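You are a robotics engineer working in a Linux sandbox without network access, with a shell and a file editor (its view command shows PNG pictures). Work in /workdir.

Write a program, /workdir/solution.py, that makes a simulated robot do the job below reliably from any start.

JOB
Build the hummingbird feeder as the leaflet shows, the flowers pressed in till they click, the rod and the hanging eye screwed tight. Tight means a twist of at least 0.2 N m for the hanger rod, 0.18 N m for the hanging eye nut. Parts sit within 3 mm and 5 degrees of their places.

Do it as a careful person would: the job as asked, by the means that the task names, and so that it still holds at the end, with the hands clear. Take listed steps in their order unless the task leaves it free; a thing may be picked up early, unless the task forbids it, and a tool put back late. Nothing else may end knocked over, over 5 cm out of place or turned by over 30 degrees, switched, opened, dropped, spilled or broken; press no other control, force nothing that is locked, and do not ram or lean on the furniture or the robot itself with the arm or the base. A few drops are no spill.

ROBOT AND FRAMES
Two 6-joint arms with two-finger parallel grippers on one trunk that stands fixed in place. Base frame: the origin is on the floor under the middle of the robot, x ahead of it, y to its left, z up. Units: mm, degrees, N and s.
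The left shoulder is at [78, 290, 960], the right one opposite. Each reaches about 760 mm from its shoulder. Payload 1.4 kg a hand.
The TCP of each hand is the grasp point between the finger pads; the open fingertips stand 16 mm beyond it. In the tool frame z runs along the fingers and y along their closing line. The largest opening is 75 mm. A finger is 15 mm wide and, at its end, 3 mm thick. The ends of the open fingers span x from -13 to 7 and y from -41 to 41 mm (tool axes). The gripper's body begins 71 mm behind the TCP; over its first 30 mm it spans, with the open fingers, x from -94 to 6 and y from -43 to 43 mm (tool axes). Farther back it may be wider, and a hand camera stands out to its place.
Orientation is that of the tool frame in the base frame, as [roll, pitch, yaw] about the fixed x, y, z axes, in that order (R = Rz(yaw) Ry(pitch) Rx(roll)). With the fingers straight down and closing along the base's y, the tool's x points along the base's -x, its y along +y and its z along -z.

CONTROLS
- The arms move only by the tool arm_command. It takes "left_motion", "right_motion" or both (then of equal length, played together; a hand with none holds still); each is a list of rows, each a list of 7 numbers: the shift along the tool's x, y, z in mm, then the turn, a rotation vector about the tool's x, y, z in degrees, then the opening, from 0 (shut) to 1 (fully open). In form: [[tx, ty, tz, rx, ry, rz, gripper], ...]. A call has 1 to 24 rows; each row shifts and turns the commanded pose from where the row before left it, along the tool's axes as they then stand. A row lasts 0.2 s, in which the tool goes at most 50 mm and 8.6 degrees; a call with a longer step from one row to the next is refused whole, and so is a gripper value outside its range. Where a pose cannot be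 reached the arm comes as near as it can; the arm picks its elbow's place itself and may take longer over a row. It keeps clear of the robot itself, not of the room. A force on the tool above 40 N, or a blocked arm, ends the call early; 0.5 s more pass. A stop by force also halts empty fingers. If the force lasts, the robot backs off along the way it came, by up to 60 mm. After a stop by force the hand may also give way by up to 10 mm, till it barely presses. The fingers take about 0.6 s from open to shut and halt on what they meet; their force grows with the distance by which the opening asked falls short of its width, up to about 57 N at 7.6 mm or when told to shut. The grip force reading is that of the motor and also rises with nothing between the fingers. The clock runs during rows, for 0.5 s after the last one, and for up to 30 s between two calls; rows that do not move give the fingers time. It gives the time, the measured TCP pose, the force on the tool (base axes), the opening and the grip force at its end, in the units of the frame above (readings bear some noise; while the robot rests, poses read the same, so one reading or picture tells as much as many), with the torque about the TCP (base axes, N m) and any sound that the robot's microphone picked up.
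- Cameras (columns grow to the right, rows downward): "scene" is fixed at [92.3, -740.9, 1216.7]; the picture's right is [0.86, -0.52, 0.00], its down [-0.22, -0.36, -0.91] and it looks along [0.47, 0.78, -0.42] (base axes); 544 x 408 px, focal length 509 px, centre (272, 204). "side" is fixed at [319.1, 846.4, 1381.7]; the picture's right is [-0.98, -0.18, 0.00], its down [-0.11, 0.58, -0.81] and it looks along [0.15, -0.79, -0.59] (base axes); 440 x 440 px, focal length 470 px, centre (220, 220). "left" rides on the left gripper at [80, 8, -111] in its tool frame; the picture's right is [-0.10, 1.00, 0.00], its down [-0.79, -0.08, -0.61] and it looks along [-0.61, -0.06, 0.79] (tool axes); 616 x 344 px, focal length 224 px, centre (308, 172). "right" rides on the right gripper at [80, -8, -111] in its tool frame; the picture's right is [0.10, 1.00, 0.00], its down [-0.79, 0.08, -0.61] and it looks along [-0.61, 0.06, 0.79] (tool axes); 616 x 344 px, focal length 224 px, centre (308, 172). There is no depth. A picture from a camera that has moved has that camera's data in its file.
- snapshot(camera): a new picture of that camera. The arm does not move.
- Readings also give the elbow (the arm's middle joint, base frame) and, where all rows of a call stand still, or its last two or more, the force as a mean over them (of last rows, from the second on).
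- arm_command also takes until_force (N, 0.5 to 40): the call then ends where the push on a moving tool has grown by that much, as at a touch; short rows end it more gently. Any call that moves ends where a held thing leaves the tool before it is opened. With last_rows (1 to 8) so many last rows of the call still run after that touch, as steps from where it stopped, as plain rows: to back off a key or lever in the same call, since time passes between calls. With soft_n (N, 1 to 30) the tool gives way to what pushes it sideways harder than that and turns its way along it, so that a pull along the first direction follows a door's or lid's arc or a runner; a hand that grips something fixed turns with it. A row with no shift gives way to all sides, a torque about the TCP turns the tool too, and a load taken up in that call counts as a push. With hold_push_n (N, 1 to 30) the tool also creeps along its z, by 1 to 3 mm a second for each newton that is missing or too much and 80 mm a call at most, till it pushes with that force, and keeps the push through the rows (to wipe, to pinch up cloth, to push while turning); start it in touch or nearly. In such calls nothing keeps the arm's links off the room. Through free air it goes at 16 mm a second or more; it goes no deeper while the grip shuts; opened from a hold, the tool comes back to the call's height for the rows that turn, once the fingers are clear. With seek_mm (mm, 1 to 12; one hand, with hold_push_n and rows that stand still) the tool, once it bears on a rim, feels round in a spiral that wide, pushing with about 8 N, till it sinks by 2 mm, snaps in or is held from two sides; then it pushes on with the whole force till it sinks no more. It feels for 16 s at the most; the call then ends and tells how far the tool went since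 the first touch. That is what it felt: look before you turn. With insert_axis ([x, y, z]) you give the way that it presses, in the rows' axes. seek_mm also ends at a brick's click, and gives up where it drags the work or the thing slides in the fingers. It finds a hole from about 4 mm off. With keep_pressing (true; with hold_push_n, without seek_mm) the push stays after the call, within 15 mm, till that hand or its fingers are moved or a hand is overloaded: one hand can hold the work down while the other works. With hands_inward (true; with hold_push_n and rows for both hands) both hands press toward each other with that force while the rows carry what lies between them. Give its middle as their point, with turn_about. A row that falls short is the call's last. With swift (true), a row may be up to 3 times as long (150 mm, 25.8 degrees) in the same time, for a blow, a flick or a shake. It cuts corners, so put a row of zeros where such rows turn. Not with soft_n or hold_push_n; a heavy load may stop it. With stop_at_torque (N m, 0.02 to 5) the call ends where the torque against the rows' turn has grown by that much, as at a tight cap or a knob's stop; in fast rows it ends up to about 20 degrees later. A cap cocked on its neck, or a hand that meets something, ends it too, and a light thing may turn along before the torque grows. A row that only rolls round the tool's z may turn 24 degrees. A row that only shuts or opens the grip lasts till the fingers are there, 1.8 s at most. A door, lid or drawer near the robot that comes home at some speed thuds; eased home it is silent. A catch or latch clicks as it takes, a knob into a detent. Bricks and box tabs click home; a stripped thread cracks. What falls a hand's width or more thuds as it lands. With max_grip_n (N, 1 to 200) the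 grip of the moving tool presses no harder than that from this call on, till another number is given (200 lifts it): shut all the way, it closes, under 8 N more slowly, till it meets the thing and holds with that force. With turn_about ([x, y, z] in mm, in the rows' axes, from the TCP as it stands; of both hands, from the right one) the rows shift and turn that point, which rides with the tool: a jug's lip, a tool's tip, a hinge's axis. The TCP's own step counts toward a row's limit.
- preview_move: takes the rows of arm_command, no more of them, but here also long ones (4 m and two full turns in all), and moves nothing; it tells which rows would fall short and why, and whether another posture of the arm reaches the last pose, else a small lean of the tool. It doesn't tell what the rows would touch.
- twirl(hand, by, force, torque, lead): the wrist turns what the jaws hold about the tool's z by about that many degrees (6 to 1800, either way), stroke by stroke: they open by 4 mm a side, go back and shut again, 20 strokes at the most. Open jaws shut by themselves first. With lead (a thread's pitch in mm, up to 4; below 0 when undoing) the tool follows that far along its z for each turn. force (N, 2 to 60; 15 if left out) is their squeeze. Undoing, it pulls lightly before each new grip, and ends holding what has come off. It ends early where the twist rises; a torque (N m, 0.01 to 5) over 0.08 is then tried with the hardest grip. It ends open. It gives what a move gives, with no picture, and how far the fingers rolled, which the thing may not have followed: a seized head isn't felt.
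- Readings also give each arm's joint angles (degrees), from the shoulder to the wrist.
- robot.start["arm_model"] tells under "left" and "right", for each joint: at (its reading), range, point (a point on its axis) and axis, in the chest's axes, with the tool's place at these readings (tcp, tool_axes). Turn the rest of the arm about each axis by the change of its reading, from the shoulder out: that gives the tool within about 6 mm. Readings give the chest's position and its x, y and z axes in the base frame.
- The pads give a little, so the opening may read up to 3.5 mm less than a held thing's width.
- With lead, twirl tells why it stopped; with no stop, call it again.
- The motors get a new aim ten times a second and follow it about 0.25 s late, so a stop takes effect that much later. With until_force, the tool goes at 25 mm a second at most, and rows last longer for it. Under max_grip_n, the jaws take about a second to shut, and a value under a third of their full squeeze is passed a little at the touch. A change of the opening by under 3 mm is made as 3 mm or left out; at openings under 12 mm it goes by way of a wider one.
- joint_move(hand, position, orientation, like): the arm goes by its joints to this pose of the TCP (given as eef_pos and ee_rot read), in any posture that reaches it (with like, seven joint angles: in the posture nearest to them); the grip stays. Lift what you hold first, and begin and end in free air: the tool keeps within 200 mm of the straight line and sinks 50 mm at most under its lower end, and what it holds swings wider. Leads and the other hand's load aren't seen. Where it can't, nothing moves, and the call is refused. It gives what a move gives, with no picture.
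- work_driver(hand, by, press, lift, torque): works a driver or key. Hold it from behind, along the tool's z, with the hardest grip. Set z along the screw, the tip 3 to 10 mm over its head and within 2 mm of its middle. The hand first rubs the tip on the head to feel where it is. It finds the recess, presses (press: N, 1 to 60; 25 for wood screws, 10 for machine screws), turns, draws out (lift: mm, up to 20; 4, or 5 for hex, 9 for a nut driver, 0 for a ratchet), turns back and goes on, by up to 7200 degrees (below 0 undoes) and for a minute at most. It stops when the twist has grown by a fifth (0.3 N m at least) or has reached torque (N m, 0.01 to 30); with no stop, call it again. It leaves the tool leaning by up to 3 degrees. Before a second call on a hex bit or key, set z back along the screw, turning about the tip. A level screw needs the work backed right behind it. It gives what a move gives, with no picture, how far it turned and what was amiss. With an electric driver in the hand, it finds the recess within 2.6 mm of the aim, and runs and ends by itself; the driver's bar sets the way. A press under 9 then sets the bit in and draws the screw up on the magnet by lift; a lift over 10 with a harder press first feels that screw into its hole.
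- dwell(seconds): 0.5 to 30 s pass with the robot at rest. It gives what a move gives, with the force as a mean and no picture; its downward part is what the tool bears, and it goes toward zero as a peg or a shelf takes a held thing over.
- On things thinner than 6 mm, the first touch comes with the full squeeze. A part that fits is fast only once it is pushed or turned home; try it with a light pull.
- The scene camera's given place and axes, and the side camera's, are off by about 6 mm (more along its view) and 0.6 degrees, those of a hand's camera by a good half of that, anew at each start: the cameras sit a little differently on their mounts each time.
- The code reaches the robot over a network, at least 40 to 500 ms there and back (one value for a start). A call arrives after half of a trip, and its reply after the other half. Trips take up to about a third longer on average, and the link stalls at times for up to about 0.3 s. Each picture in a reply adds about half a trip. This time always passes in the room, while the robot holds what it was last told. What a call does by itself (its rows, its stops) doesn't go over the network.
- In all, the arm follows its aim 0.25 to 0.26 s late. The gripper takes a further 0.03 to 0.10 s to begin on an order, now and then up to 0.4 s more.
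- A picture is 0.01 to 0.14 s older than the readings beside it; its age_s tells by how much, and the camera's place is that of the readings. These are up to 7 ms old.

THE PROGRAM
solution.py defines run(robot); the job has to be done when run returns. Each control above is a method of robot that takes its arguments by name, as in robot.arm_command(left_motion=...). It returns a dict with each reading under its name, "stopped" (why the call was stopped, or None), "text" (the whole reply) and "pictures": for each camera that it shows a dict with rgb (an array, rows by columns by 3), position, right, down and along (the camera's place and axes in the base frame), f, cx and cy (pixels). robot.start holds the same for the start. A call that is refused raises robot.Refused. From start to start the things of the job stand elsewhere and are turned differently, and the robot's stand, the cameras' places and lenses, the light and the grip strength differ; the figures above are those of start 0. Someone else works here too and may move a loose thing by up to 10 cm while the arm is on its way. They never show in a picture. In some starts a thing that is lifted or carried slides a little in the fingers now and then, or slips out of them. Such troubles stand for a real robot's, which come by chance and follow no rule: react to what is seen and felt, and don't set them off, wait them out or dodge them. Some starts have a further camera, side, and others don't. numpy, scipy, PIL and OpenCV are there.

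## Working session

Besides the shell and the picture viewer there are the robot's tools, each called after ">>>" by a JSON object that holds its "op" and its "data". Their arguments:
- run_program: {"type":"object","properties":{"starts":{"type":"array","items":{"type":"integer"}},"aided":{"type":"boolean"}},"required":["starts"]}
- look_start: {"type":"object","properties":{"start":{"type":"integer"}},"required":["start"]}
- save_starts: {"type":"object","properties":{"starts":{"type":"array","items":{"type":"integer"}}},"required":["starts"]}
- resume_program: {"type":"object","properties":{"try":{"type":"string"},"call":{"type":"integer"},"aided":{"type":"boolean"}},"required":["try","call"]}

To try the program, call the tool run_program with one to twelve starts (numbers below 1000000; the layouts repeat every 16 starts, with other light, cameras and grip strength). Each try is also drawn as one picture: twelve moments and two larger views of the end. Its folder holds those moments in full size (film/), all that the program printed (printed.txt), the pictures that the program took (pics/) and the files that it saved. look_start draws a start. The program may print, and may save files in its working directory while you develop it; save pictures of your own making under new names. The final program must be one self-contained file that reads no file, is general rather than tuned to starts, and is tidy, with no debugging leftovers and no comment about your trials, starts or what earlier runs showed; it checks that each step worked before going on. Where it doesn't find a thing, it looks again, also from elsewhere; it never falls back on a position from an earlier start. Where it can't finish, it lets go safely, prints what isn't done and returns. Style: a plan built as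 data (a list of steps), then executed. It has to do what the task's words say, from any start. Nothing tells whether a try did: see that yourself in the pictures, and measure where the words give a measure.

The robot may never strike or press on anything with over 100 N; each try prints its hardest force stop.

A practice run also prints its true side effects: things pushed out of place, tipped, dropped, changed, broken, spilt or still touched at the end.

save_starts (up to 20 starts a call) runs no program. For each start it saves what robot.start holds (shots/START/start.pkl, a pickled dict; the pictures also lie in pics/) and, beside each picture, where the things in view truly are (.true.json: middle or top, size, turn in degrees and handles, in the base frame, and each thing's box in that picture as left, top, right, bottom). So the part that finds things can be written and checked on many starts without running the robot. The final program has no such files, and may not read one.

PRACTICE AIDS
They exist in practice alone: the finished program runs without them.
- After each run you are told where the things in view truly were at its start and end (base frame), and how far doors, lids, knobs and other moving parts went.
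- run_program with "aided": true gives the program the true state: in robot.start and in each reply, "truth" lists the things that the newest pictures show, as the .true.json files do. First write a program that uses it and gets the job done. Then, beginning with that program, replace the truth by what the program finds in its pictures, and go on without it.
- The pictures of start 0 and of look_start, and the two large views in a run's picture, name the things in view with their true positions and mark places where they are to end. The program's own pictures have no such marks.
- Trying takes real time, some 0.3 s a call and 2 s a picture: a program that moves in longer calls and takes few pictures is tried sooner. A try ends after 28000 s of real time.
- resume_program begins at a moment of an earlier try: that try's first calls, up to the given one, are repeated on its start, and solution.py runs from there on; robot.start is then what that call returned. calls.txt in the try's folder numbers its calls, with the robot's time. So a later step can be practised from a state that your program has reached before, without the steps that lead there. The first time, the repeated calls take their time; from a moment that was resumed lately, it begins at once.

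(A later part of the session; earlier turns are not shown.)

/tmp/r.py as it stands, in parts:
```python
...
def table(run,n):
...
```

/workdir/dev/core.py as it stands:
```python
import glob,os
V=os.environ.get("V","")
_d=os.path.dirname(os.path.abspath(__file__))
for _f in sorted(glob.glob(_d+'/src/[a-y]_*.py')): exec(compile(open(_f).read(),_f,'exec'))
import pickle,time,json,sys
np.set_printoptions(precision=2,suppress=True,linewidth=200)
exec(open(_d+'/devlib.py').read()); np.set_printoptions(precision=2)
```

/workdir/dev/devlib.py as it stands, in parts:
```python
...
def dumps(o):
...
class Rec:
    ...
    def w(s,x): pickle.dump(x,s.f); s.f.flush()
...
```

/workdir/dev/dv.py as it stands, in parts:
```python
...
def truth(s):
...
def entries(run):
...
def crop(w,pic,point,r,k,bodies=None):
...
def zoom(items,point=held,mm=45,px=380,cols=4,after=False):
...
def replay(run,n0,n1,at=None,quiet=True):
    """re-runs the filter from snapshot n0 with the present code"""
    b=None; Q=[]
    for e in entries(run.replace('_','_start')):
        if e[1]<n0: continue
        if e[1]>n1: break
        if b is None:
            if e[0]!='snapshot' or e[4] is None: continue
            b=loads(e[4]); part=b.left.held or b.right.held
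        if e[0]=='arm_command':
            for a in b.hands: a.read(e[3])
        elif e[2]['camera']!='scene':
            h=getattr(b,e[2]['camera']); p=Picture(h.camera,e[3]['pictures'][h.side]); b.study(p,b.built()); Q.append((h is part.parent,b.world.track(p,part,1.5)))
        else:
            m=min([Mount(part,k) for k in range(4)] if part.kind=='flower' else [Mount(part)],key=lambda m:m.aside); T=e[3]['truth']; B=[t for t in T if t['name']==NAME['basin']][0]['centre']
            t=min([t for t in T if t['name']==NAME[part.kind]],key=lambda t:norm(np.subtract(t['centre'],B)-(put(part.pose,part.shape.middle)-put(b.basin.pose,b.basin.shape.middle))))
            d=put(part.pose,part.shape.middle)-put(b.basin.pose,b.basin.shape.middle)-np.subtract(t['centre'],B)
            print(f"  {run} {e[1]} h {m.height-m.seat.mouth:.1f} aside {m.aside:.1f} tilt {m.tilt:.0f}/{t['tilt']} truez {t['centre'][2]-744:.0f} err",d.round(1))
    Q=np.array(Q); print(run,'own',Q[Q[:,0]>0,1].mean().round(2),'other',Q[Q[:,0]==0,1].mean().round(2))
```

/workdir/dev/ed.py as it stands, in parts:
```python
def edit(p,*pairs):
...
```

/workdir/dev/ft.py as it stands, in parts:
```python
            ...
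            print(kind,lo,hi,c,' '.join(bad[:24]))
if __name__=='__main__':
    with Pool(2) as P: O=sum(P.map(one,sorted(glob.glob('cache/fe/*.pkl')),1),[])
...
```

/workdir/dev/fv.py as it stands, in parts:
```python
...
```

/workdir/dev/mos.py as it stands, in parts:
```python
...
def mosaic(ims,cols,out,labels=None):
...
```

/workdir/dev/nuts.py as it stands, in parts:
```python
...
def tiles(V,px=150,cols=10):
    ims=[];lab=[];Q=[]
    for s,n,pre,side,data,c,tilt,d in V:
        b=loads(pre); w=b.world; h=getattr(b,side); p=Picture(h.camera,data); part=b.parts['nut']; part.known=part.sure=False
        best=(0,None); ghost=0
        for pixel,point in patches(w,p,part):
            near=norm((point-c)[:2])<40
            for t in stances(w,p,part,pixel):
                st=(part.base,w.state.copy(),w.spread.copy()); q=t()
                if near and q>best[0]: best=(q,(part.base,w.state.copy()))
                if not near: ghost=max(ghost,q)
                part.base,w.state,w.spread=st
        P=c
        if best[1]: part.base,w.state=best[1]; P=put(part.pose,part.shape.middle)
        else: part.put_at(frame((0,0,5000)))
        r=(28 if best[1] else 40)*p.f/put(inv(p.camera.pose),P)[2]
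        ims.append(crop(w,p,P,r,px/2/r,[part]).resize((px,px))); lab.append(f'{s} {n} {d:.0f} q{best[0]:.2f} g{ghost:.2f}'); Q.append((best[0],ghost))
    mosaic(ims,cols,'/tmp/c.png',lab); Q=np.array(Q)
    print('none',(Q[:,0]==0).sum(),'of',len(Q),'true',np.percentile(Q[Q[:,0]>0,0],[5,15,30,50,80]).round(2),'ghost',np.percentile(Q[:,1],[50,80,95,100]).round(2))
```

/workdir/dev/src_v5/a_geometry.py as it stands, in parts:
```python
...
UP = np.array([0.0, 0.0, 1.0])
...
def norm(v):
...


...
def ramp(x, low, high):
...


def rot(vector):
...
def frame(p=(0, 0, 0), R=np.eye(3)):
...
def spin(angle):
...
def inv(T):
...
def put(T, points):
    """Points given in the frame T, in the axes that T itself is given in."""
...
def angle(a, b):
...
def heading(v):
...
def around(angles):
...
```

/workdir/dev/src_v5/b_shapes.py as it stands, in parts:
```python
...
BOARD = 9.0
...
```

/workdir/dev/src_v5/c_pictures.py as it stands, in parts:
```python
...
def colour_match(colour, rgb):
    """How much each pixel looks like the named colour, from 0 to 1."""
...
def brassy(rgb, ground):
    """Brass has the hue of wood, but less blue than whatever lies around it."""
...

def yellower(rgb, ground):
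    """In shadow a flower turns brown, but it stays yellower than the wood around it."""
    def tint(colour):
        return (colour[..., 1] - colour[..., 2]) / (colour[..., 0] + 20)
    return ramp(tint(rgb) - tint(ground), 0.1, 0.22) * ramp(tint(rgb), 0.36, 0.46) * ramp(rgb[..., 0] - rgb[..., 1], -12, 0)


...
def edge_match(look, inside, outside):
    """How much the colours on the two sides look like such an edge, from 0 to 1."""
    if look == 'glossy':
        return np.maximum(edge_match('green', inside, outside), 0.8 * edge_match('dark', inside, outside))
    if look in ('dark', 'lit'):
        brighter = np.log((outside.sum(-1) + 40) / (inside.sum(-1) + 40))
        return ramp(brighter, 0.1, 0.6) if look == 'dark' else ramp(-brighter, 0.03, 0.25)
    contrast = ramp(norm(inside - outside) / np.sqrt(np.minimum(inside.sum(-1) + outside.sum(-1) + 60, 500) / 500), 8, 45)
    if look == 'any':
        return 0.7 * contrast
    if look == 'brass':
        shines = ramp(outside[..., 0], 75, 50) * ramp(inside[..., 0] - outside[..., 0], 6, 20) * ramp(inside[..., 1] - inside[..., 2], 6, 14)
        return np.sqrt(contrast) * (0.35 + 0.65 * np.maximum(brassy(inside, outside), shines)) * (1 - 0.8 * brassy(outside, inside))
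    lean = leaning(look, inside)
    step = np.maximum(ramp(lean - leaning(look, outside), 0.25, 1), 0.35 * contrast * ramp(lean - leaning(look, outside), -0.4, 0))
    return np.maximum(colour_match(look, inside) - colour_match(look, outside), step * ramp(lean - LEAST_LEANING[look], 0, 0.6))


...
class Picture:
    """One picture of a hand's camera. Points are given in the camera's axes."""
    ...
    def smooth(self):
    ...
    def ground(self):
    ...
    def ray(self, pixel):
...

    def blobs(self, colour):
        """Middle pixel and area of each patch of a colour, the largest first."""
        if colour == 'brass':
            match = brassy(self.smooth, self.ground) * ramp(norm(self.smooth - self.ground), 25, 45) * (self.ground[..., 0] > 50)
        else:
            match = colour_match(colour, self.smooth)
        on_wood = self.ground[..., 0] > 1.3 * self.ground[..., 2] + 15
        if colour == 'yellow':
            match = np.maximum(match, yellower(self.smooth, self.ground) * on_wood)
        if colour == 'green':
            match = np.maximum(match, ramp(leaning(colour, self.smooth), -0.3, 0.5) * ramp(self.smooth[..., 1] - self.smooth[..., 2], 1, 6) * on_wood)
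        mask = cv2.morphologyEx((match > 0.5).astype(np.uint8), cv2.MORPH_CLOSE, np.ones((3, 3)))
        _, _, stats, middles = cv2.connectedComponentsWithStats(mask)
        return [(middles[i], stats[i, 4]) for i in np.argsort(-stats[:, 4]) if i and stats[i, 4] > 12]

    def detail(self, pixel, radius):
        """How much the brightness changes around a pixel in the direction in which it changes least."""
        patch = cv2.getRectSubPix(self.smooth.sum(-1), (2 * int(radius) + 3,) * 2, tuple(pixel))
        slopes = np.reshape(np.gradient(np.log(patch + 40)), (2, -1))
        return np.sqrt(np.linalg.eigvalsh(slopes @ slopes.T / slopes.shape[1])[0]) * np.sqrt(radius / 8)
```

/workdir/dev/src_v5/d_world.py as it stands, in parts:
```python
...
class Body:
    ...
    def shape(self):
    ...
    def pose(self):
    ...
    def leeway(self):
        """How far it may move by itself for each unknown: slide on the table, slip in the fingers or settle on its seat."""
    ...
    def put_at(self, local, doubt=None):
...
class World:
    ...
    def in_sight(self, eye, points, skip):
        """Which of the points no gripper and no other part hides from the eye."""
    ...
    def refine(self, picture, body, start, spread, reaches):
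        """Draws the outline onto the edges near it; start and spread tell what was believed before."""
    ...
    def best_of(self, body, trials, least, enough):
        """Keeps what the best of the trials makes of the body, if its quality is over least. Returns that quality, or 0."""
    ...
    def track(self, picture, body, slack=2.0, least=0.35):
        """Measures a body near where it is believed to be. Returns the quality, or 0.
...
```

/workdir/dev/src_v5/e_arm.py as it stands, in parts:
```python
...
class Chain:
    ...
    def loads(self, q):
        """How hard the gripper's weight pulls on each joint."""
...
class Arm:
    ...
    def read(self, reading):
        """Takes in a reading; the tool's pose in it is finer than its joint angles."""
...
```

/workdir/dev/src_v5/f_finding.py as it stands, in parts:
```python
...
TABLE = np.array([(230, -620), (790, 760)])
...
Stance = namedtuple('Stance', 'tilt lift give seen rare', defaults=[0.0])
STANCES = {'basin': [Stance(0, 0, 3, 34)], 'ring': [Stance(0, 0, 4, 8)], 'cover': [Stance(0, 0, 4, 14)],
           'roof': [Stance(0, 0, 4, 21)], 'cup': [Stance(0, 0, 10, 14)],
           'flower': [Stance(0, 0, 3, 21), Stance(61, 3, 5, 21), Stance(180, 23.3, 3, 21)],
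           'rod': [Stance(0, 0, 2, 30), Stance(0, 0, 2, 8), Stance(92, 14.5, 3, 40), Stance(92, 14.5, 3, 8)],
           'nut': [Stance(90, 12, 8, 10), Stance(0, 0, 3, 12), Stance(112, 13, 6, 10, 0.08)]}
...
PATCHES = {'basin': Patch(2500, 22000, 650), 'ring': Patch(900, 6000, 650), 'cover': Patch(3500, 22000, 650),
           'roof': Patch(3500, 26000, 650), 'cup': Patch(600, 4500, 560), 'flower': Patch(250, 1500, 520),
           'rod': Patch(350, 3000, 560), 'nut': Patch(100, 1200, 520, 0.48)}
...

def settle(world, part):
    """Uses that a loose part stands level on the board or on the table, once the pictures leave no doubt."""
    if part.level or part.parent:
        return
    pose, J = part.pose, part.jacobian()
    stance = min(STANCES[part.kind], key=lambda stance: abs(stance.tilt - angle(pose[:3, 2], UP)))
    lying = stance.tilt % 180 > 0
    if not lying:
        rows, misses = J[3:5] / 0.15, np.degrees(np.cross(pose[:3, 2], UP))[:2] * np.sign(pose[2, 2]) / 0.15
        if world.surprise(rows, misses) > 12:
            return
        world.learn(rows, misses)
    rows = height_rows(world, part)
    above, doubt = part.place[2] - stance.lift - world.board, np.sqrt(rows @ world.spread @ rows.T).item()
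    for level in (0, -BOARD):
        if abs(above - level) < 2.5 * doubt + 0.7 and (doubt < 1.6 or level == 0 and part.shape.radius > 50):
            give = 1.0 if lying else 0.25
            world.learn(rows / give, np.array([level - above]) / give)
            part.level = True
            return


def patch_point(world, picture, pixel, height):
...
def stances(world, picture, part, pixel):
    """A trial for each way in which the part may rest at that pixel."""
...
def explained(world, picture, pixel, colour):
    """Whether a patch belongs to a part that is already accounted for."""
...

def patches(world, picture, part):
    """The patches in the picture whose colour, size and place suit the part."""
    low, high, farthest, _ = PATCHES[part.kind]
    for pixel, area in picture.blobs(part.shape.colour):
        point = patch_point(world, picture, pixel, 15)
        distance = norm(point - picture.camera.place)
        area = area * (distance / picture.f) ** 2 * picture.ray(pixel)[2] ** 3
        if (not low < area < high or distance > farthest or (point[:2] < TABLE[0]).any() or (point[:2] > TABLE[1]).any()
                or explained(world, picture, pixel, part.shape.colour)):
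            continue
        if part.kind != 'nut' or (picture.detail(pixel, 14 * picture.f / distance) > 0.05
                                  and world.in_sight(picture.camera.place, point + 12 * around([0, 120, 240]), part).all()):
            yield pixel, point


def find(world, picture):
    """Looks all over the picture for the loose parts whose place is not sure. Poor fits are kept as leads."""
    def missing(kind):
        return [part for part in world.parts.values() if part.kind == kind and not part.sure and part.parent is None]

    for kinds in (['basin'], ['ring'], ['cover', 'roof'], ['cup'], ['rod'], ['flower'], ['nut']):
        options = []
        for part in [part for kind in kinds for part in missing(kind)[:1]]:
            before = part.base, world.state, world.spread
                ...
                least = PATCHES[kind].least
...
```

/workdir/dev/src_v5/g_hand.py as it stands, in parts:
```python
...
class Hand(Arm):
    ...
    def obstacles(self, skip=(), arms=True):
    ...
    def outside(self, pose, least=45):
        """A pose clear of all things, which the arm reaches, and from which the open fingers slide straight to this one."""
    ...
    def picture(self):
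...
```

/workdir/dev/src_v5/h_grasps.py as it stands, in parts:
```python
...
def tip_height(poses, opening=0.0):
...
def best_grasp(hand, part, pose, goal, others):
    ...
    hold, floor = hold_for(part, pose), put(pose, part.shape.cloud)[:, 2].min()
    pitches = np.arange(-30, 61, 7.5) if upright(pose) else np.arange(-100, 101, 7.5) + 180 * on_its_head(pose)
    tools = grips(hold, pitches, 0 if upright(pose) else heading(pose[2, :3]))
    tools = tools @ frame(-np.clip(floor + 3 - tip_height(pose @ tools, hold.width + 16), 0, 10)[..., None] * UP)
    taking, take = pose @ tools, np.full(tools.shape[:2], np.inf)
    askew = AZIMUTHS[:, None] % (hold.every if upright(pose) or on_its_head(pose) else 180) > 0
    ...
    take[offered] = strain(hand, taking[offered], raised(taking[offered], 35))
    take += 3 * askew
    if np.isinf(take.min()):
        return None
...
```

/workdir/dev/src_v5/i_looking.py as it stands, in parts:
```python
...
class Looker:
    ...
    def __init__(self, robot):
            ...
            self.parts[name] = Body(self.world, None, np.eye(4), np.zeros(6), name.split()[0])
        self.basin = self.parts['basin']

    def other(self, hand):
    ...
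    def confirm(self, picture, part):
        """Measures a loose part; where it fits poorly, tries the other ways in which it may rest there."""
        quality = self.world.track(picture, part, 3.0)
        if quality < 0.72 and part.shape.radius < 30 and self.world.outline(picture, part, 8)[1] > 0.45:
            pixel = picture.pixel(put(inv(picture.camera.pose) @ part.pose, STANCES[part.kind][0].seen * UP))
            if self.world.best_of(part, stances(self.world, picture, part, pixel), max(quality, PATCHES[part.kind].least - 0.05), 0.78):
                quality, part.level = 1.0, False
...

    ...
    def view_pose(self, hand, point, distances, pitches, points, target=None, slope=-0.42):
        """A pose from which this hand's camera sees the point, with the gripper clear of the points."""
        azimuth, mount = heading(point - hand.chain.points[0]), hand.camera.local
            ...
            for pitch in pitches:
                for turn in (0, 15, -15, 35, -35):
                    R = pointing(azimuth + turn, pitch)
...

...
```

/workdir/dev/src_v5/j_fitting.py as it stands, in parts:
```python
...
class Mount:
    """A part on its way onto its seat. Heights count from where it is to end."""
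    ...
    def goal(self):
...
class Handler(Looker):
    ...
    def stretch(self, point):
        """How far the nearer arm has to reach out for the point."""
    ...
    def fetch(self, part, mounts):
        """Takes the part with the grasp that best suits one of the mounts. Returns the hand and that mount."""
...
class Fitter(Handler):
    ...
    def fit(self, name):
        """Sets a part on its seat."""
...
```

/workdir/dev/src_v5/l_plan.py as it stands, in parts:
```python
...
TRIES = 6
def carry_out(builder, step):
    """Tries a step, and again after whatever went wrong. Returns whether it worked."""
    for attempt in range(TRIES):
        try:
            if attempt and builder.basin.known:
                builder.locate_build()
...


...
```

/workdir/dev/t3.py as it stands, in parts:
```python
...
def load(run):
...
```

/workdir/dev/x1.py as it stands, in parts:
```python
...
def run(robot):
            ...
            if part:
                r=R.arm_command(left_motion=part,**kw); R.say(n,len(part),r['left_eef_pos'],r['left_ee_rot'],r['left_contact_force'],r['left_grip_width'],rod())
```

```bash
cd /workdir/dev && python3 - <<'EOF'
from ed import edit
edit('c_pictures.py',
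("    def blobs(self, colour):",'''    def brass(self):
        return brassy(self.smooth, self.ground) * ramp(norm(self.smooth - self.ground), 25, 45) * (self.ground[..., 0] > 50)

    def blobs(self, colour):'''),
('''        if colour == 'brass':
            match = brassy(self.smooth, self.ground) * ramp(norm(self.smooth - self.ground), 25, 45) * (self.ground[..., 0] > 50)
        else:
            match = colour_match(colour, self.smooth)
''','''        match = self.brass() if colour == 'brass' else colour_match(colour, self.smooth)
'''))
s=open('src/c_pictures.py').read(); a=s.index('    def detail(')
s=s[:a]+'''    def glints(self, radius):
        """The middles of brassy spots of that radius (pixels) whose brightness changes in all directions, the clearest first."""
        down, across = np.gradient(np.log(self.smooth.sum(-1) + 40))
        xx, xy, yy, brass = (cv2.GaussianBlur(x, (0, 0), radius) for x in (across ** 2, across * down, down ** 2, self.brass()))
        detail = np.sqrt(np.maximum((xx + yy) / 2 - np.hypot((xx - yy) / 2, xy), 0) * radius / 6) * ramp(brass, 0, 0.5)
        rows, columns = np.where((detail == cv2.dilate(detail, np.ones((3 * radius | 1,) * 2))) & (detail > 0.055))
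        return np.c_[columns, rows][np.argsort(-detail[rows, columns])]
'''
open('src/c_pictures.py','w').write(s)
s=open('src/f_finding.py').read(); a=s.index('def patches('); b=s.index('def find(')
s=s[:a]+'''def spots(picture, part):
    """Pixels at which the part may be, each with the least and the largest distance that suits what shows there."""
    low, high, farthest, _ = PATCHES[part.kind]
    if part.kind == 'nut':
        return [(pixel, near, far) for radius, near, far in ((8, 0, 320), (5, 320, farthest)) for pixel in picture.glints(radius)]
    scales = ((pixel, picture.f / np.sqrt(area * picture.ray(pixel)[2] ** 3)) for pixel, area in picture.blobs(part.shape.colour))
    return [(pixel, scale * np.sqrt(low), min(scale * np.sqrt(high), farthest)) for pixel, scale in scales]


def patches(world, picture, part):
    """The patches in the picture whose colour, size and place suit the part."""
    eye = picture.camera.place
    for pixel, near, far in spots(picture, part):
        point = patch_point(world, picture, pixel, 15)
        if (near < norm(point - eye) < far and (point[:2] > TABLE[0]).all() and (point[:2] < TABLE[1]).all()
                and not explained(world, picture, pixel, part.shape.colour)
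                and (part.kind != 'nut' or world.in_sight(eye, point + 12 * around([0, 120, 240]), part).all())):
            yield pixel, point


'''+s[b:]
open('src/f_finding.py','w').write(s)
EOF
cat > nt.py <<'EOF'
from fv import *
import core
L=pickle.load(open('cache/nuts.pkl','rb'))
def one(i):
    run,n,d,pk,side,data,T=L[i]; b=loads(pk); pic=Picture(getattr(b,side).camera,data); w=b.world; part=b.parts['nut']; out=[]; c=put(T,(0,0,15))
    if n<9:
        for p in b.parts.values():
            if p.kind=='nut': p.sure=True
        find(w,pic); part.sure=False
    for pixel,point in list(patches(w,pic,part))[:5]:
        before=part.base,w.state,w.spread; res=[]
        for trial in stances(w,pic,part,pixel):
            w.state,w.spread=before[1].copy(),before[2].copy(); s=trial(); P=part.pose
            res.append((s,trial.args[4].tilt,angle(P[:3,2],T[:3,2]),norm((put(P,(0,0,15))-c)[:2])))
        part.base,w.state,w.spread=before
        out.append((norm((point-c)[:2])<28,norm(point-pic.camera.place),max(res),pixel,point))
    return out
def test(tag=''):
    with Pool(2) as P: O=P.map(one,range(len(L)),4)
    pickle.dump(O,open('cache/nt.pkl','wb'))
    for lo,hi in ((0,300),(300,400),(400,520)):
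        t=[max([x[2] for x in o if x[0]],default=None) for o,l in zip(O,L) if lo<l[2]<=hi]
        good=sorted(x[0] for x in t if x and x[2]<25); wrong=sorted(x[0] for x in t if x and x[2]>=25); f=sorted((x[2][0] for o in O for x in o if not x[0] and lo<x[1]<=hi),reverse=True)
        r=lambda v:' '.join(f'{x*100:.0f}' for x in v)
        print(tag,lo,'none',sum(x is None for x in t),'| good',len(good),r(good[:8]),'med',r([np.median(good)]),'| wrong',r(wrong),'| false',len(f),r(f[:10]))
if __name__=='__main__': test()
EOF
time python3 nt.py
```

```text
Traceback (most recent call last):
  File "/workdir/dev/nt.py", line 1, in <module>
    from fv import *
  File "/workdir/dev/fv.py", line 2, in <module>
    from ft import *
  File "/workdir/dev/ft.py", line 2, in <module>
    from dv import *
  File "/workdir/dev/dv.py", line 1, in <module>
    from core import *
  File "/workdir/dev/core.py", line 4, in <module>
    for _f in sorted(glob.glob(_d+'/src/[a-y]_*.py')): exec(compile(open(_f).read(),_f,'exec'))
                                                       ~~~~^^^^^^^^^^^^^^^^^^^^^^^^^^^^^^^^^^^^
  File "/workdir/dev/src/a_geometry.py", line 13, in <module>
    from scipy.spatial import ConvexHull
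  File "scipy/spatial/_ckdtree.pyx", line 11, in init scipy.spatial._ckdtree
  File "/workdir/dev/nt.py", line 3, in <module>
    L=pickle.load(open('cache/nuts.pkl','rb'))
      ^^^^^^
NameError: name 'pickle' is not defined. Did you forget to import 'pickle'?

real	0m0.261s
user	0m0.329s
sys	0m0.032s
```

```bash
cd /workdir/dev && mv nt.py nuttest.py && rm -rf __pycache__/nt.* && time python3 nuttest.py 2>&1 | tail
```

```text
 0 none 0 | good 34 40 41 43 44 46 47 52 53 med 60 | wrong 44 | false 50 55 53 51 51 49 49 48 45 40 39
 300 none 2 | good 27 32 40 41 46 47 48 50 50 med 55 | wrong 64 | false 90 49 46 44 43 42 41 41 40 39 39
 400 none 4 | good 24 38 38 46 46 52 52 53 57 med 67 | wrong 38 40 46 | false 54 47 41 40 40 39 38 38 38 38 38
real	2m55.862s
user	5m46.277s
sys	0m1.453s
```

```bash
cd /workdir/dev && cat > /tmp/b.py <<'EOF'
from fv import *
L=pickle.load(open('cache/nuts.pkl','rb')); O=pickle.load(open('cache/nt.pkl','rb'))
F=sorted([(x[2][0],i,x) for i,o in enumerate(O) for x in o if not x[0]],key=lambda t:-t[0])[:16]
G=sorted([(x[2][0],i,x) for i,o in enumerate(O) for x in sorted([x for x in o if x[0]],key=lambda x:-x[2][0])[:1] if x[1]<330],key=lambda t:t[0])[:12]
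ims=[];lab=[]
for s,i,x in F+G:
    run,n,d,pk,side,data,T=L[i]; b=loads(pk); pic=Picture(getattr(b,side).camera,data); w=b.world; part=b.parts['nut']
    w.best_of(part,stances(w,pic,part,x[3]),-1,2); r=40*pic.f/put(inv(pic.camera.pose),x[4])[2]
    ims.append(crop(w,pic,x[4],r,110/r,[part]).resize((220,220))); lab.append(f'{run[9:]}:{n} {"T" if x[0] else "F"} {s:.2f} d{x[1]:.0f} t{x[2][1]}')
mosaic(ims,7,'/tmp/c.png',lab)
EOF
rm -f /tmp/c.png; python3 - < /tmp/b.py
```

```text
(no output)
```

View /tmp/c.png

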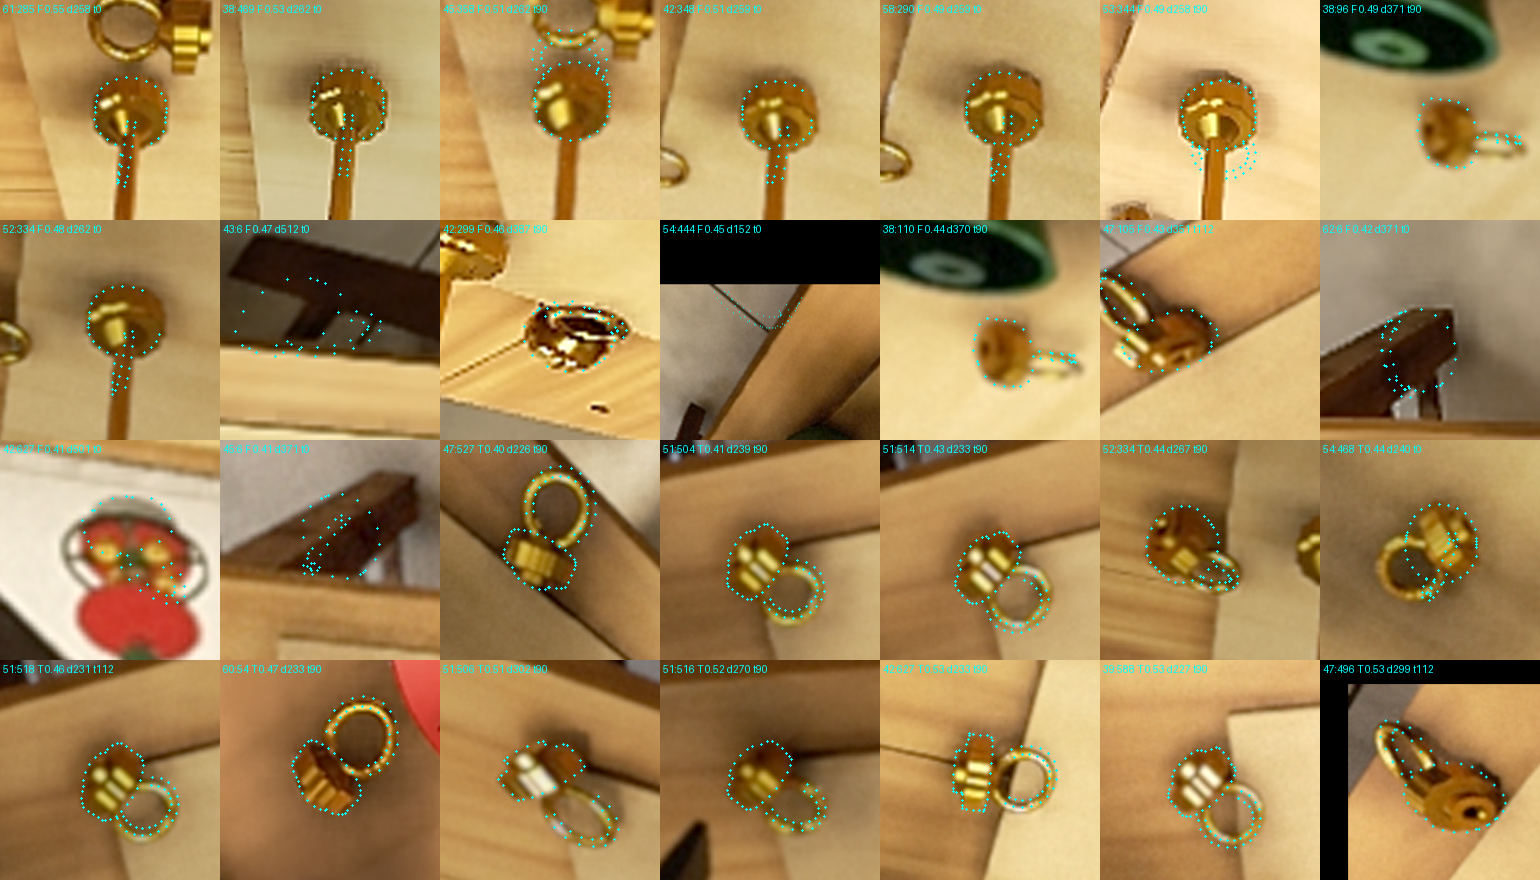

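```bash
cd /workdir/dev && cat > /tmp/a.py <<'EOF'
from fv import *
import core
L=pickle.load(open('cache/nuts.pkl','rb')); O=pickle.load(open('cache/nt.pkl','rb'))
# freeze the best fits, then rescore under different edge tests
S=[]
def job(a):
    i,x=a; run,n,d,pk,side,data,T=L[i]; b=loads(pk); pic=Picture(getattr(b,side).camera,data); w=b.world; part=b.parts['nut']
    w.best_of(part,(t for t in stances(w,pic,part,x[3]) if not x[0] or t.args[4].tilt in (90,112)),-1,2); c=put(T,(0,0,15)); P=part.pose
    near=norm((put(P,(0,0,15))-c)[:2])<35; rod=b.parts['rod']
    cls='T' if near and angle(P[:3,2],T[:3,2])<25 else 'x' if near or rod.known and norm((rod.place-part.place)[:2])<40 and rod.parent is None else 'F'
    return cls,x[1],dumps(b),side,data,f'{run[9:]}:{n}'
with Pool(2) as P: S=P.map(job,[(i,x) for i,o in enumerate(O) for x in o if x[0] or x[2][0]>0.25],4)
pickle.dump(S,open('cache/nutfits.pkl','wb')); print({c:sum(s[0]==c for s in S) for c in 'TFx'})
EOF
python3 - < /tmp/a.py
cat > /tmp/b.py <<'EOF'
from fv import *
import core
S=[(c,d,loads(pk),side,data,nm) for c,d,pk,side,data,nm in pickle.load(open('cache/nutfits.pkl','rb')) if c!='x']
S=[(c,d,b,Picture(getattr(b,side).camera,data),nm) for c,d,b,side,data,nm in S]
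old=core.edge_match
def make(f):
    def em(look,inside,outside):
        if look!='brass': return old(look,inside,outside)
        contrast = ramp(norm(inside - outside) / np.sqrt(np.minimum(inside.sum(-1) + outside.sum(-1) + 60, 500) / 500), 8, 45)
        shines = ramp(outside[..., 0], 75, 50) * ramp(inside[..., 0] - outside[..., 0], 6, 20) * ramp(inside[..., 1] - inside[..., 2], 6, 14)
        return f(contrast,inside,outside,shines)
    return em
def gr(c): return (c[...,1]+5)/(c[...,0]+15)
def gleam(i,o,a=.01,b=.05): return ramp(i[...,1]-o[...,1],3,15)*ramp(gr(i)-gr(o),a,b)*ramp(i[...,0]-i[...,2],15,40)*ramp(i[...,0]-i[...,1],-8,4)
V={'base':lambda c,i,o,s:np.sqrt(c)*(.35+.65*np.maximum(brassy(i,o),s))*(1-.8*brassy(o,i)),
'gleam':lambda c,i,o,s:np.sqrt(c)*np.maximum((.35+.65*np.maximum(brassy(i,o),s))*(1-.8*brassy(o,i)),gleam(i,o)),
'gleam2':lambda c,i,o,s:np.sqrt(c)*np.maximum((.2+.8*np.maximum(brassy(i,o),s))*(1-.8*brassy(o,i)),gleam(i,o)),
'gleam3':lambda c,i,o,s:np.sqrt(c)*np.maximum((.35+.65*brassy(i,o))*(1-.8*brassy(o,i)),gleam(i,o)),
'gleam4':lambda c,i,o,s:np.sqrt(c)*np.maximum((.35+.65*np.maximum(brassy(i,o),s))*(1-.8*brassy(o,i)),gleam(i,o))*ramp(i.sum(-1),50,110),
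}
for k,f in V.items():
    core.edge_match=make(f); R={'T':[],'F':[]}
    for c,d,b,pic,nm in S:
        w=b.world; p=b.parts['nut']; st=w.state.copy(); loose=w.spread+np.diag(np.square(1.0*p.leeway())); fit=w.refine(pic,p,st,loose,(2,2)); w.state=st
        R[c].append((fit.quality if fit else 0,d))
    r=lambda v:' '.join(f'{x*100:.0f}' for x in v)
    for lo,hi in ((0,300),(300,520)):
        t=sorted(q for q,d in R['T'] if lo<d<=hi); f=sorted((q for q,d in R['F'] if lo<d<=hi),reverse=True)
        print(k,lo,'T',len(t),r(t[:8]),'med',r([np.median(t)]),'| F',len(f),r(f[:8]))
EOF
python3 - < /tmp/b.py
```

```text
{'T': 96, 'F': 120, 'x': 18}
base 0 T 41 47 48 49 50 54 56 57 57 med 66 | F 22 60 51 49 46 44 42 42 41
base 300 T 55 50 56 56 57 59 59 59 60 med 70 | F 98 65 63 55 55 54 53 53 52
gleam 0 T 41 48 52 57 60 61 61 62 63 med 75 | F 22 64 53 50 46 44 44 43 42
gleam 300 T 55 47 55 61 61 62 64 64 66 med 77 | F 98 63 63 60 58 58 57 56 56
gleam2 0 T 41 47 51 54 57 60 61 61 62 med 75 | F 22 62 48 47 46 42 41 41 41
gleam2 300 T 55 46 53 57 58 61 62 62 64 med 76 | F 98 65 63 57 56 56 56 56 55
gleam3 0 T 41 48 51 57 59 61 62 62 62 med 75 | F 22 64 51 50 48 44 43 42 41
gleam3 300 T 55 47 55 57 61 64 64 64 65 med 76 | F 98 63 58 58 57 56 55 54 54
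gleam4 0 T 41 42 47 48 52 56 56 57 59 med 72 | F 22 43 43 41 37 34 31 31 31
gleam4 300 T 55 38 40 44 55 56 57 59 59 med 74 | F 98 63 57 54 53 50 50 47 46
```

```bash
cd /workdir/dev && python3 - <<'EOF'
from ed import edit
edit('c_pictures.py',
('''        return np.sqrt(contrast) * (0.35 + 0.65 * np.maximum(brassy(inside, outside), shines)) * (1 - 0.8 * brassy(outside, inside))
''','''        dull = (0.35 + 0.65 * np.maximum(brassy(inside, outside), shines)) * (1 - 0.8 * brassy(outside, inside))
        return np.sqrt(contrast) * np.maximum(dull, gleaming(inside, outside))
'''),
('''def yellower(rgb, ground):''','''def gleaming(rgb, ground):
    """Where brass mirrors the light, it is brighter than the wood and has more green."""
    r, g, b = rgb[..., 0], rgb[..., 1], rgb[..., 2]
    greener = (g + 5) / (r + 15) - (ground[..., 1] + 5) / (ground[..., 0] + 15)
    return ramp(g - ground[..., 1], 3, 15) * ramp(greener, 0.01, 0.05) * ramp(r - b, 15, 40) * ramp(r - g, -8, 4)


def yellower(rgb, ground):'''))
EOF
rm -f /tmp/c.png; python3 - <<'EOF'
from dv import *
np.set_printoptions(precision=1,suppress=True)
for e in entries('019_start62'):
    if (356<e[1]<368 or 375<e[1]<383 or 409<e[1]<417) and e[0]=='arm_command': print(e[1],e[3]['left_eef_pos'],e[3]['left_contact_force'],e[3]['left_grip_width'],e[3].get('heard'))
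def pt(b): return put(b.basin.pose,(0,0,45))+0*np.zeros(3) if 0 else min((put(p.pose,p.shape.middle) for p in b.parts.values() if p.kind=='flower' and not p.fitted),key=lambda x:0)
zoom([('019_62',n) for n in (358,359,364,365,371,372,375,376,411,412,414,415)],point=pt,mm=40,px=360)
EOF
```

```text
357 [439.1, 271.8, 806.0] [-1.8, -0.7, 1.4] 29.2 None
360 [439.0, 272.3, 805.5] [-0.4, -0.1, 2.6] 29.2 None
363 [439.1, 272.2, 805.4] [-0.3, -1.0, 4.1] 29.2 None
366 [439.1, 272.2, 805.3] [-0.9, -0.8, 3.6] 29.2 None
377 [440.1, 274.9, 821.5] [0.9, -0.5, 1.7] 0.0 None
378 [438.2, 275.2, 814.4] [-1.0, -0.2, 2.9] 0.0 None
379 [438.4, 275.6, 814.0] [-0.5, -0.5, 4.7] 0.0 None
380 [438.4, 275.7, 814.0] [1.1, -0.2, 6.6] 0.0 None
381 [438.4, 275.7, 814.0] [0.7, -0.9, 7.5] 0.0 None
382 [435.8, 277.3, 841.3] [-1.1, -0.4, -1.1] 0.0 None
410 [435.4, 278.7, 804.9] [0.5, 0.6, 0.6] 29.2 None
413 [435.7, 278.9, 802.9] [-1.6, 0.7, 5.5] 29.2 None
416 [435.4, 278.7, 801.5] [-0.4, 0.6, 5.4] 29.2 snap
```

View /tmp/c.png

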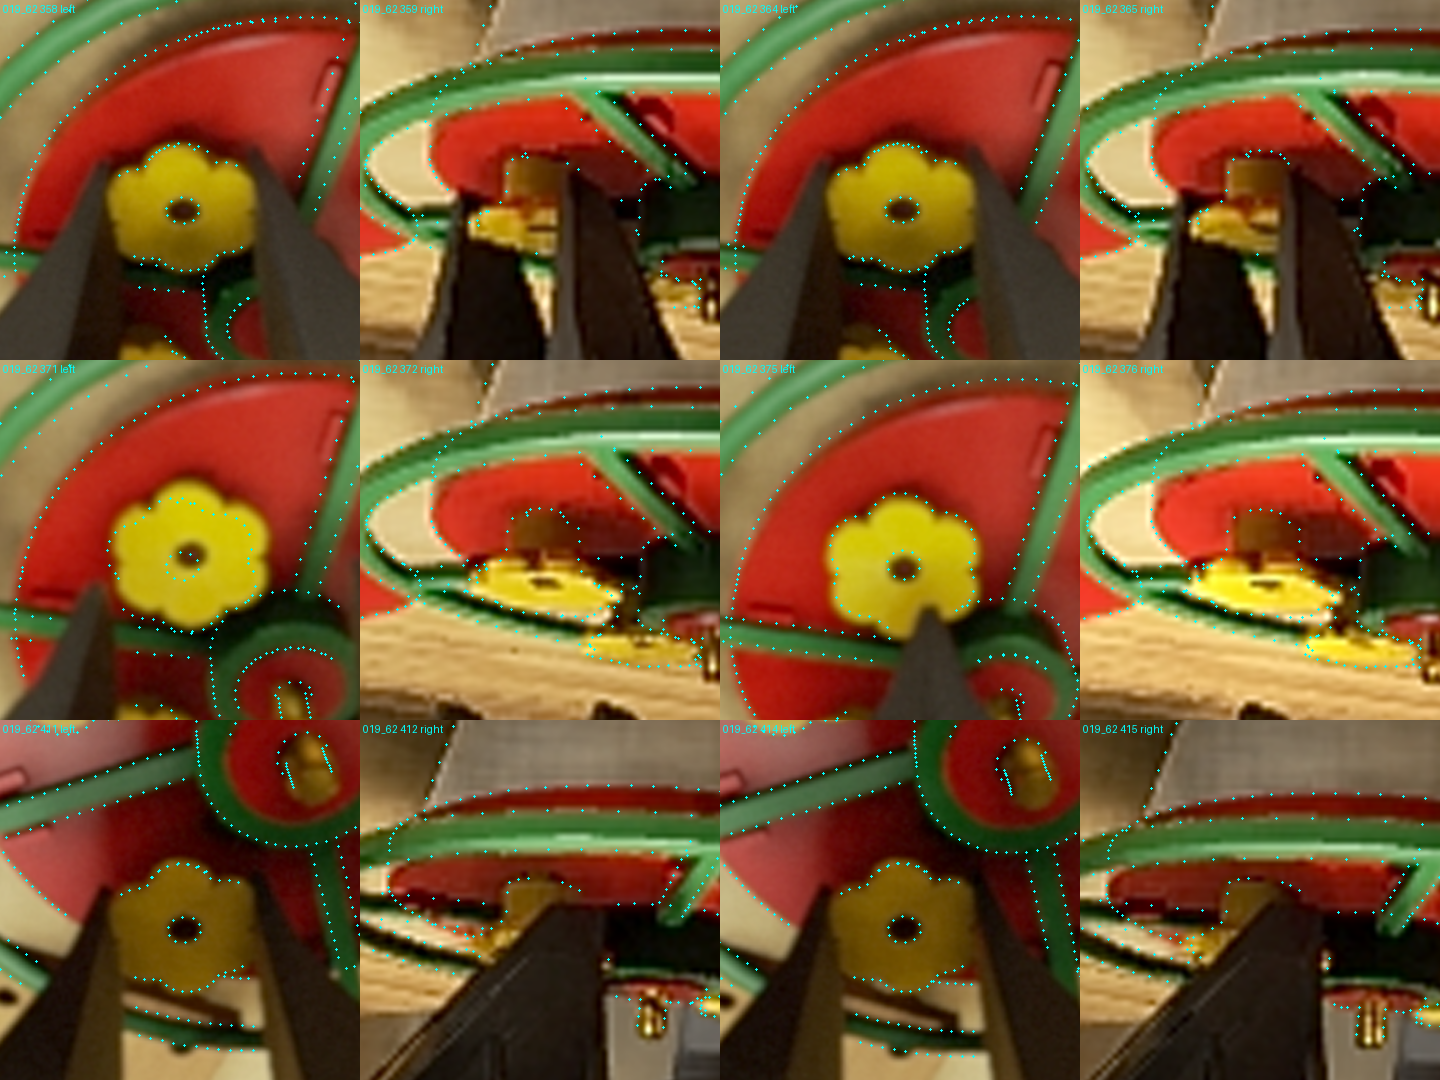

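```bash
cd /workdir/dev && python3 - <<'EOF'
from ed import edit
edit('f_finding.py',
("'cup': [Stance(0, 0, 10, 14)],","'cup': [Stance(0, 0, 6, 14), Stance(20, 4, 6, 14)],"),
("def settle(world, part):",'''def afloat(world, part):
    """Whether a loose part, as it is believed to lie, would rest on neither the board nor the table."""
    return not -BOARD - 6 < put(part.pose, part.shape.cloud)[:, 2].min() - world.board < 7


def settle(world, part):'''))
edit('i_looking.py',
("        self.basin = self.parts['basin']\n","        self.basin, self.attempt = self.parts['basin'], 0\n"),
('''        """Measures a loose part; where it fits poorly, tries the other ways in which it may rest there."""
        quality = self.world.track(picture, part, 3.0)
''','''        """Measures a loose part; where it fits poorly or would float, tries the other ways in which it may rest there."""
        quality = self.world.track(picture, part, 3.0)
        if afloat(self.world, part) or self.attempt:
            quality = min(quality, 0.5)
'''),
('''with the gripper clear of the points."""''','''with the gripper clear of the points. Each attempt gets another one."""'''),
("for turn in (0, 15, -15, 35, -35):","for turn in np.roll((0, 15, -15, 35, -35), self.attempt):"))
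edit('l_plan.py',
('''    for attempt in range(TRIES):
        try:
            if attempt and''','''    for builder.attempt in range(TRIES):
        try:
            if builder.attempt and'''))
edit('h_grasps.py',
("np.arange(-100, 101, 7.5) + 180","np.arange(-130, 131, 7.5) + 180"),
('''    tools = tools @ frame(-np.clip(floor + 3 - tip_height(pose @ tools, hold.width + 16), 0, 10)[..., None] * UP)
''','''    shallower = np.clip(floor + 2.5 - tip_height(pose @ tools, hold.width + 16), 0, 10)
    tools = tools @ frame(-shallower[..., None] * UP)
'''),
("    take += 3 * askew\n","    take += 3 * askew + (shallower / 2.5) ** 2\n"))
EOF
python3 - <<'EOF'
import os; os.chdir('/workdir/dev')
from dv import *
print(np.arange(-130,131,7.5)[[0,-1]], np.arange(-100,101,7.5))
EOF
grep -n "def lever" -A8 src/a_geometry.py; sed -n 1,60p src/a_geometry.py
```

```text
[-130.  125.] [-100.   -92.5  -85.   -77.5  -70.   -62.5  -55.   -47.5  -40.   -32.5  -25.   -17.5  -10.    -2.5    5.    12.5   20.    27.5   35.    42.5   50.    57.5   65.    72.5   80.    87.5   95. ]
83:def lever(arm):
84-    """Carries a small shift and turn over to a point that lies arm further on."""
85-    M = np.eye(6)
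86-    M[:3, 3:] = np.radians(np.cross(np.eye(3), arm)).T
87-    return M
88-
89-
90-def angle(a, b):
91-    return np.degrees(np.arccos(np.clip((unit(a) * unit(b)).sum(-1), -1, 1)))
"""Builds the hummingbird feeder.

The hand cameras find the parts by fitting their outlines. Every fit also feeds one Kalman filter that
learns where the arms, the cameras and the parts truly are. The plan at the end lists the steps.
Lengths are in mm, angles in degrees; a pose is a 4 x 4 matrix.
"""
from collections import namedtuple
from contextlib import suppress
from functools import cached_property, partial

import cv2
import numpy as np
from scipy.spatial import ConvexHull
from scipy.spatial.transform import Rotation

cv2.setNumThreads(1)
UP = np.array([0.0, 0.0, 1.0])


# ---------------------------------------------------------------- geometry

def norm(v):
    return np.linalg.norm(v, axis=-1)


def unit(v):
    return v / (norm(v)[..., None] + 1e-12)


def ramp(x, low, high):
    return np.clip((x - low) / (high - low), 0, 1)


def rot(vector):
    vector = np.array(vector, float)
    return Rotation.from_rotvec(vector.reshape(-1, 3), degrees=True).as_matrix().reshape(vector.shape + (3,))


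def turn_of(R):
    return Rotation.from_matrix(R.reshape(-1, 3, 3)).as_rotvec(degrees=True).reshape(R.shape[:-1])


def nearest_rotation(columns):
    u, _, vt = np.linalg.svd(np.array(columns, float).T)
    return u @ vt


def frame(p=(0, 0, 0), R=np.eye(3)):
    p, R = np.asarray(p, float), np.asarray(R, float)
    T = np.zeros(np.broadcast_shapes(p.shape[:-1], R.shape[:-2]) + (4, 4))
    T[..., :3, :3], T[..., :3, 3], T[..., 3, 3] = R, p, 1
    return T


def spin(angle):
    return frame(R=rot(np.multiply.outer(angle, UP)))


def inv(T):
    R = T[..., :3, :3].swapaxes(-1, -2)
```

```bash
cd /workdir/dev && python3 - <<'EOF'
from ed import edit
edit('i_looking.py',
('''        if afloat(self.world, part) or self.attempt:
            quality = min(quality, 0.5)
        if quality < 0.72 and''','''        trust = 0 if afloat(self.world, part) else 0.8 * quality if self.attempt else quality
        if trust < 0.72 and'''),
("max(quality, PATCHES[part.kind].least - 0.05), 0.78)","max(trust, PATCHES[part.kind].least - 0.05), 0.78)"))
edit('l_plan.py',
('''    for builder.attempt in range(TRIES):
        try:
            if builder.attempt and''','''    for attempt in range(TRIES):
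        builder.attempt = attempt
        try:
            if attempt and'''))
EOF
cat > mc.py <<'EOF'
"""planner Monte Carlo: mc.py kind count [seed]; a part is displaced by up to 100 mm from where a real run had it just before its fetch"""
from dv import *
import os,time
from multiprocessing import Pool
CK={'cover':'1','ring':'3','flower':'7','rod':'9','roof':'11','cup':'12','nut':'13'}
def scene(kind,seed):
    rng=np.random.default_rng(seed); runs=sorted(glob.glob('/workdir/runs/01[89]_start*/ck_%s.pkl'%CK[kind])); f=runs[seed%len(runs)]
    b=loads(pickle.load(open(f,'rb'))[1]); b.attempt=0; s=int(f.split('start')[1].split('/')[0])
    part=[p for p in b.parts.values() if p.kind==kind and not p.fitted]; part=part[rng.integers(len(part))]
    if not part.known or part.parent: return None
    B=[t for t in truth(s) if 'board' in t['name']]; bx,by=(B[0]['centre'][:2] if B else (520,100))
    others=b.left.obstacles(skip=[part],arms=False); others=others[others[:,2]<b.world.board+70]; p0=part.place
    for _ in range(200):
        st=STANCES[kind][rng.integers(len(STANCES[kind]))]; xy=p0[:2]+rng.uniform(20,100)*around(rng.uniform(0,360))[:2]
        T=frame((*xy,b.world.board+st.lift),rot(rng.uniform(0,360)*UP)@rot((st.tilt,0,0))); c=put(T,part.shape.cloud)
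        if bx-190<xy[0]<bx+200 and abs(xy[1]-by)<450 and norm(others[:,None,:2]-c[None,::2,:2]).min()>12: break
    else: return None
    part.put_at(T); return b,part,st,s
def one(a):
    kind,seed=a; r=scene(kind,seed)
    if r is None: return None
    b,part,st,s=r; log=[]; t0=time.process_time(); K=type(b); p0=part.place; h0=heading(part.pose[:3,2])
    K.locate=lambda s,p:None
    def take(s,p,g): s.g=g; log.append(f'{g.hand.side[0]}{g.cost:.0f}')
    def set_down(s,h,goal): part.put_at(goal.pose@spin(s.g.turn))
    K.take,K.set_down=take,set_down
    if hasattr(K,'drag'):
        def drag(s,hand,p,pose,shift): log.append('DRAG'); p.put_at(frame(shift)@p.pose)
        K.drag=drag
    mounts=[Mount(part,k) for k in b.free_ports] if kind=='flower' else [Mount(part)]; ok=False
    for k in range(2):
        try: b.fetch(part,mounts); ok=True; break
        except Trouble: log.append('!')
    return ok,f"{seed}(L{s%16}) t{st.tilt} ({p0[0]:.0f},{p0[1]:.0f}) h{h0:.0f} r{b.stretch(p0):.0f} {' '.join(log)} {time.process_time()-t0:.0f}s",b.g.cost if ok else 0,len(log),time.process_time()-t0
if __name__=='__main__':
    for kind in sys.argv[1].split(','):
        with Pool(2) as P: O=[o for o in P.map(one,[(kind,i) for i in (range(int(sys.argv[2])) if len(sys.argv)<4 else map(int,sys.argv[3].split(',')))],1) if o]
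        print(kind,len(O),'failed',sum(not o[0] for o in O),'awkward',sum(o[2]>12 for o in O),'takes',np.bincount([o[3] for o in O if o[0]]),'cpu',np.mean([o[4] for o in O]).round(1))
        for o in O:
            if not o[0] or o[2]>12 or len(sys.argv)>3: print('   ','ok' if o[0] else 'FAIL',o[1])
EOF
time python3 mc.py nut 80
```

```text
nut 62 failed 1 awkward 0 takes [ 0  4 50  7] cpu 5.8
    FAIL 10(L14) t112 (690,64) h-36 r673 ! ! 19s
real	3m13.243s
user	6m0.437s
sys	0m1.869s
```

```bash
cd /workdir/dev && time timeout 570 python3 mc.py flower,rod 70
```

```text
real	9m30.011s
user	0m0.769s
sys	0m0.113s
```

```bash
cd /workdir/dev && time timeout 570 python3 mc.py cup,roof,ring,cover 60
```

```text
cup 60 failed 1 awkward 1 takes [ 0 42 17] cpu 0.5
    ok 13(L1) t20 (627,-35) h4 r626 r82 3s
    FAIL 39(L4) t20 (659,103) h20 r630 ! ! 5s
roof 60 failed 0 awkward 9 takes [ 0 53  7] cpu 0.3
    ok 3(L6) t0 (714,332) h0 r655 l16 1s
    ok 10(L14) t0 (728,320) h0 r668 l17 1s
    ok 17(L6) t0 (710,330) h0 r651 l16 1s
    ok 31(L11) t0 (709,414) h0 r659 l16 1s
    ok 34(L14) t0 (717,212) h0 r662 l16 1s
    ok 41(L6) t0 (703,239) h0 r646 l15 1s
    ok 47(L14) t0 (706,147) h0 r664 l16 1s
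    ok 50(L3) t0 (692,74) h0 r671 l18 1s
    ok 58(L14) t0 (735,196) h0 r683 l33 1s
ring 60 failed 1 awkward 0 takes [ 0 58  1] cpu 0.5
    FAIL 31(L11) t0 (686,-35) h0 r679 ! ! 1s
cover 60 failed 0 awkward 0 takes [ 0 60] cpu 0.1
real	1m8.888s
user	1m52.606s
sys	0m19.640s
```

```bash
cd /workdir/dev && pkill -f mc.py; sed -i 's/with Pool(2) as P: O=\[o for o in P.map(one,\(.*\),1) if o\]/with Pool(2) as P: O=[o for o in P.imap_unordered(show1,\1,1) if o]/' mc.py && python3 - <<'EOF'
s=open('/workdir/dev/mc.py').read()
s=s.replace("if __name__==","def show1(a):\n    o=one(a)\n    if o: open('/tmp/mc.log','a').write(f'{a[0]} {o[0]} {o[1]}\\n')\n    return o\nif __name__==")
open('/workdir/dev/mc.py','w').write(s)
EOF
rm -f /tmp/mc.log; timeout 400 python3 mc.py flower 40; pkill -f mc.py; cat /tmp/mc.log
```

```text
flower True 0(L0) t61 (427,8) h-84 r469 r3 l1 2s
flower True 2(L3) t0 (686,-30) h0 r682 r6 l1 6s
flower True 3(L6) t0 (529,218) h0 r476 l1 1s
flower False 1(L2) t61 (712,379) h-108 r656 ! ! 15s
flower True 4(L7) t180 (643,55) h-61 r632 l5 l11 74s
flower True 6(L10) t61 (553,81) h45 r539 l9 l6 6s
flower True 7(L11) t61 (634,68) h-9 r619 l7 l5 4s
flower True 8(L12) t0 (596,387) h0 r544 l3 0s
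flower True 5(L8) t180 (562,247) h-74 r505 l7 l12 83s
flower False 10(L14) t61 (720,81) h-153 r695 ! ! 26s
flower True 11(L15) t0 (587,113) h0 r559 l3 0s
flower True 12(L0) t61 (368,-36) h-49 r406 r2 l1 1s
flower True 9(L13) t180 (603,40) h-170 r602 r7 l9 44s
flower True 13(L1) t180 (639,86) h4 r617 l5 l11 38s
flower True 14(L3) t180 (445,161) h-140 r410 r6 l11 62s
flower True 16(L5) t61 (664,238) h35 r607 l8 l3 l1 5s
flower True 15(L4) t180 (582,273) h-74 r523 l5 l126 45s
flower True 18(L8) t180 (667,202) h23 r615 l6 l12 66s
flower False 19(L9) t61 (650,53) h-68 r640 ! ! 14s
flower True 20(L10) t0 (626,84) h0 r606 l3 l1 1s
flower True 21(L12) t180 (644,226) h4 r589 l6 l12 96s
flower True 22(L13) t61 (669,87) h145 r645 l3 0s
flower True 23(L14) t61 (535,85) h59 r522 l6 l1 3s
flower True 24(L0) t0 (596,193) h0 r547 l3 0s
flower True 25(L2) t0 (610,206) h0 r558 l3 0s
flower True 26(L3) t61 (704,27) h167 r699 l4 0s
```

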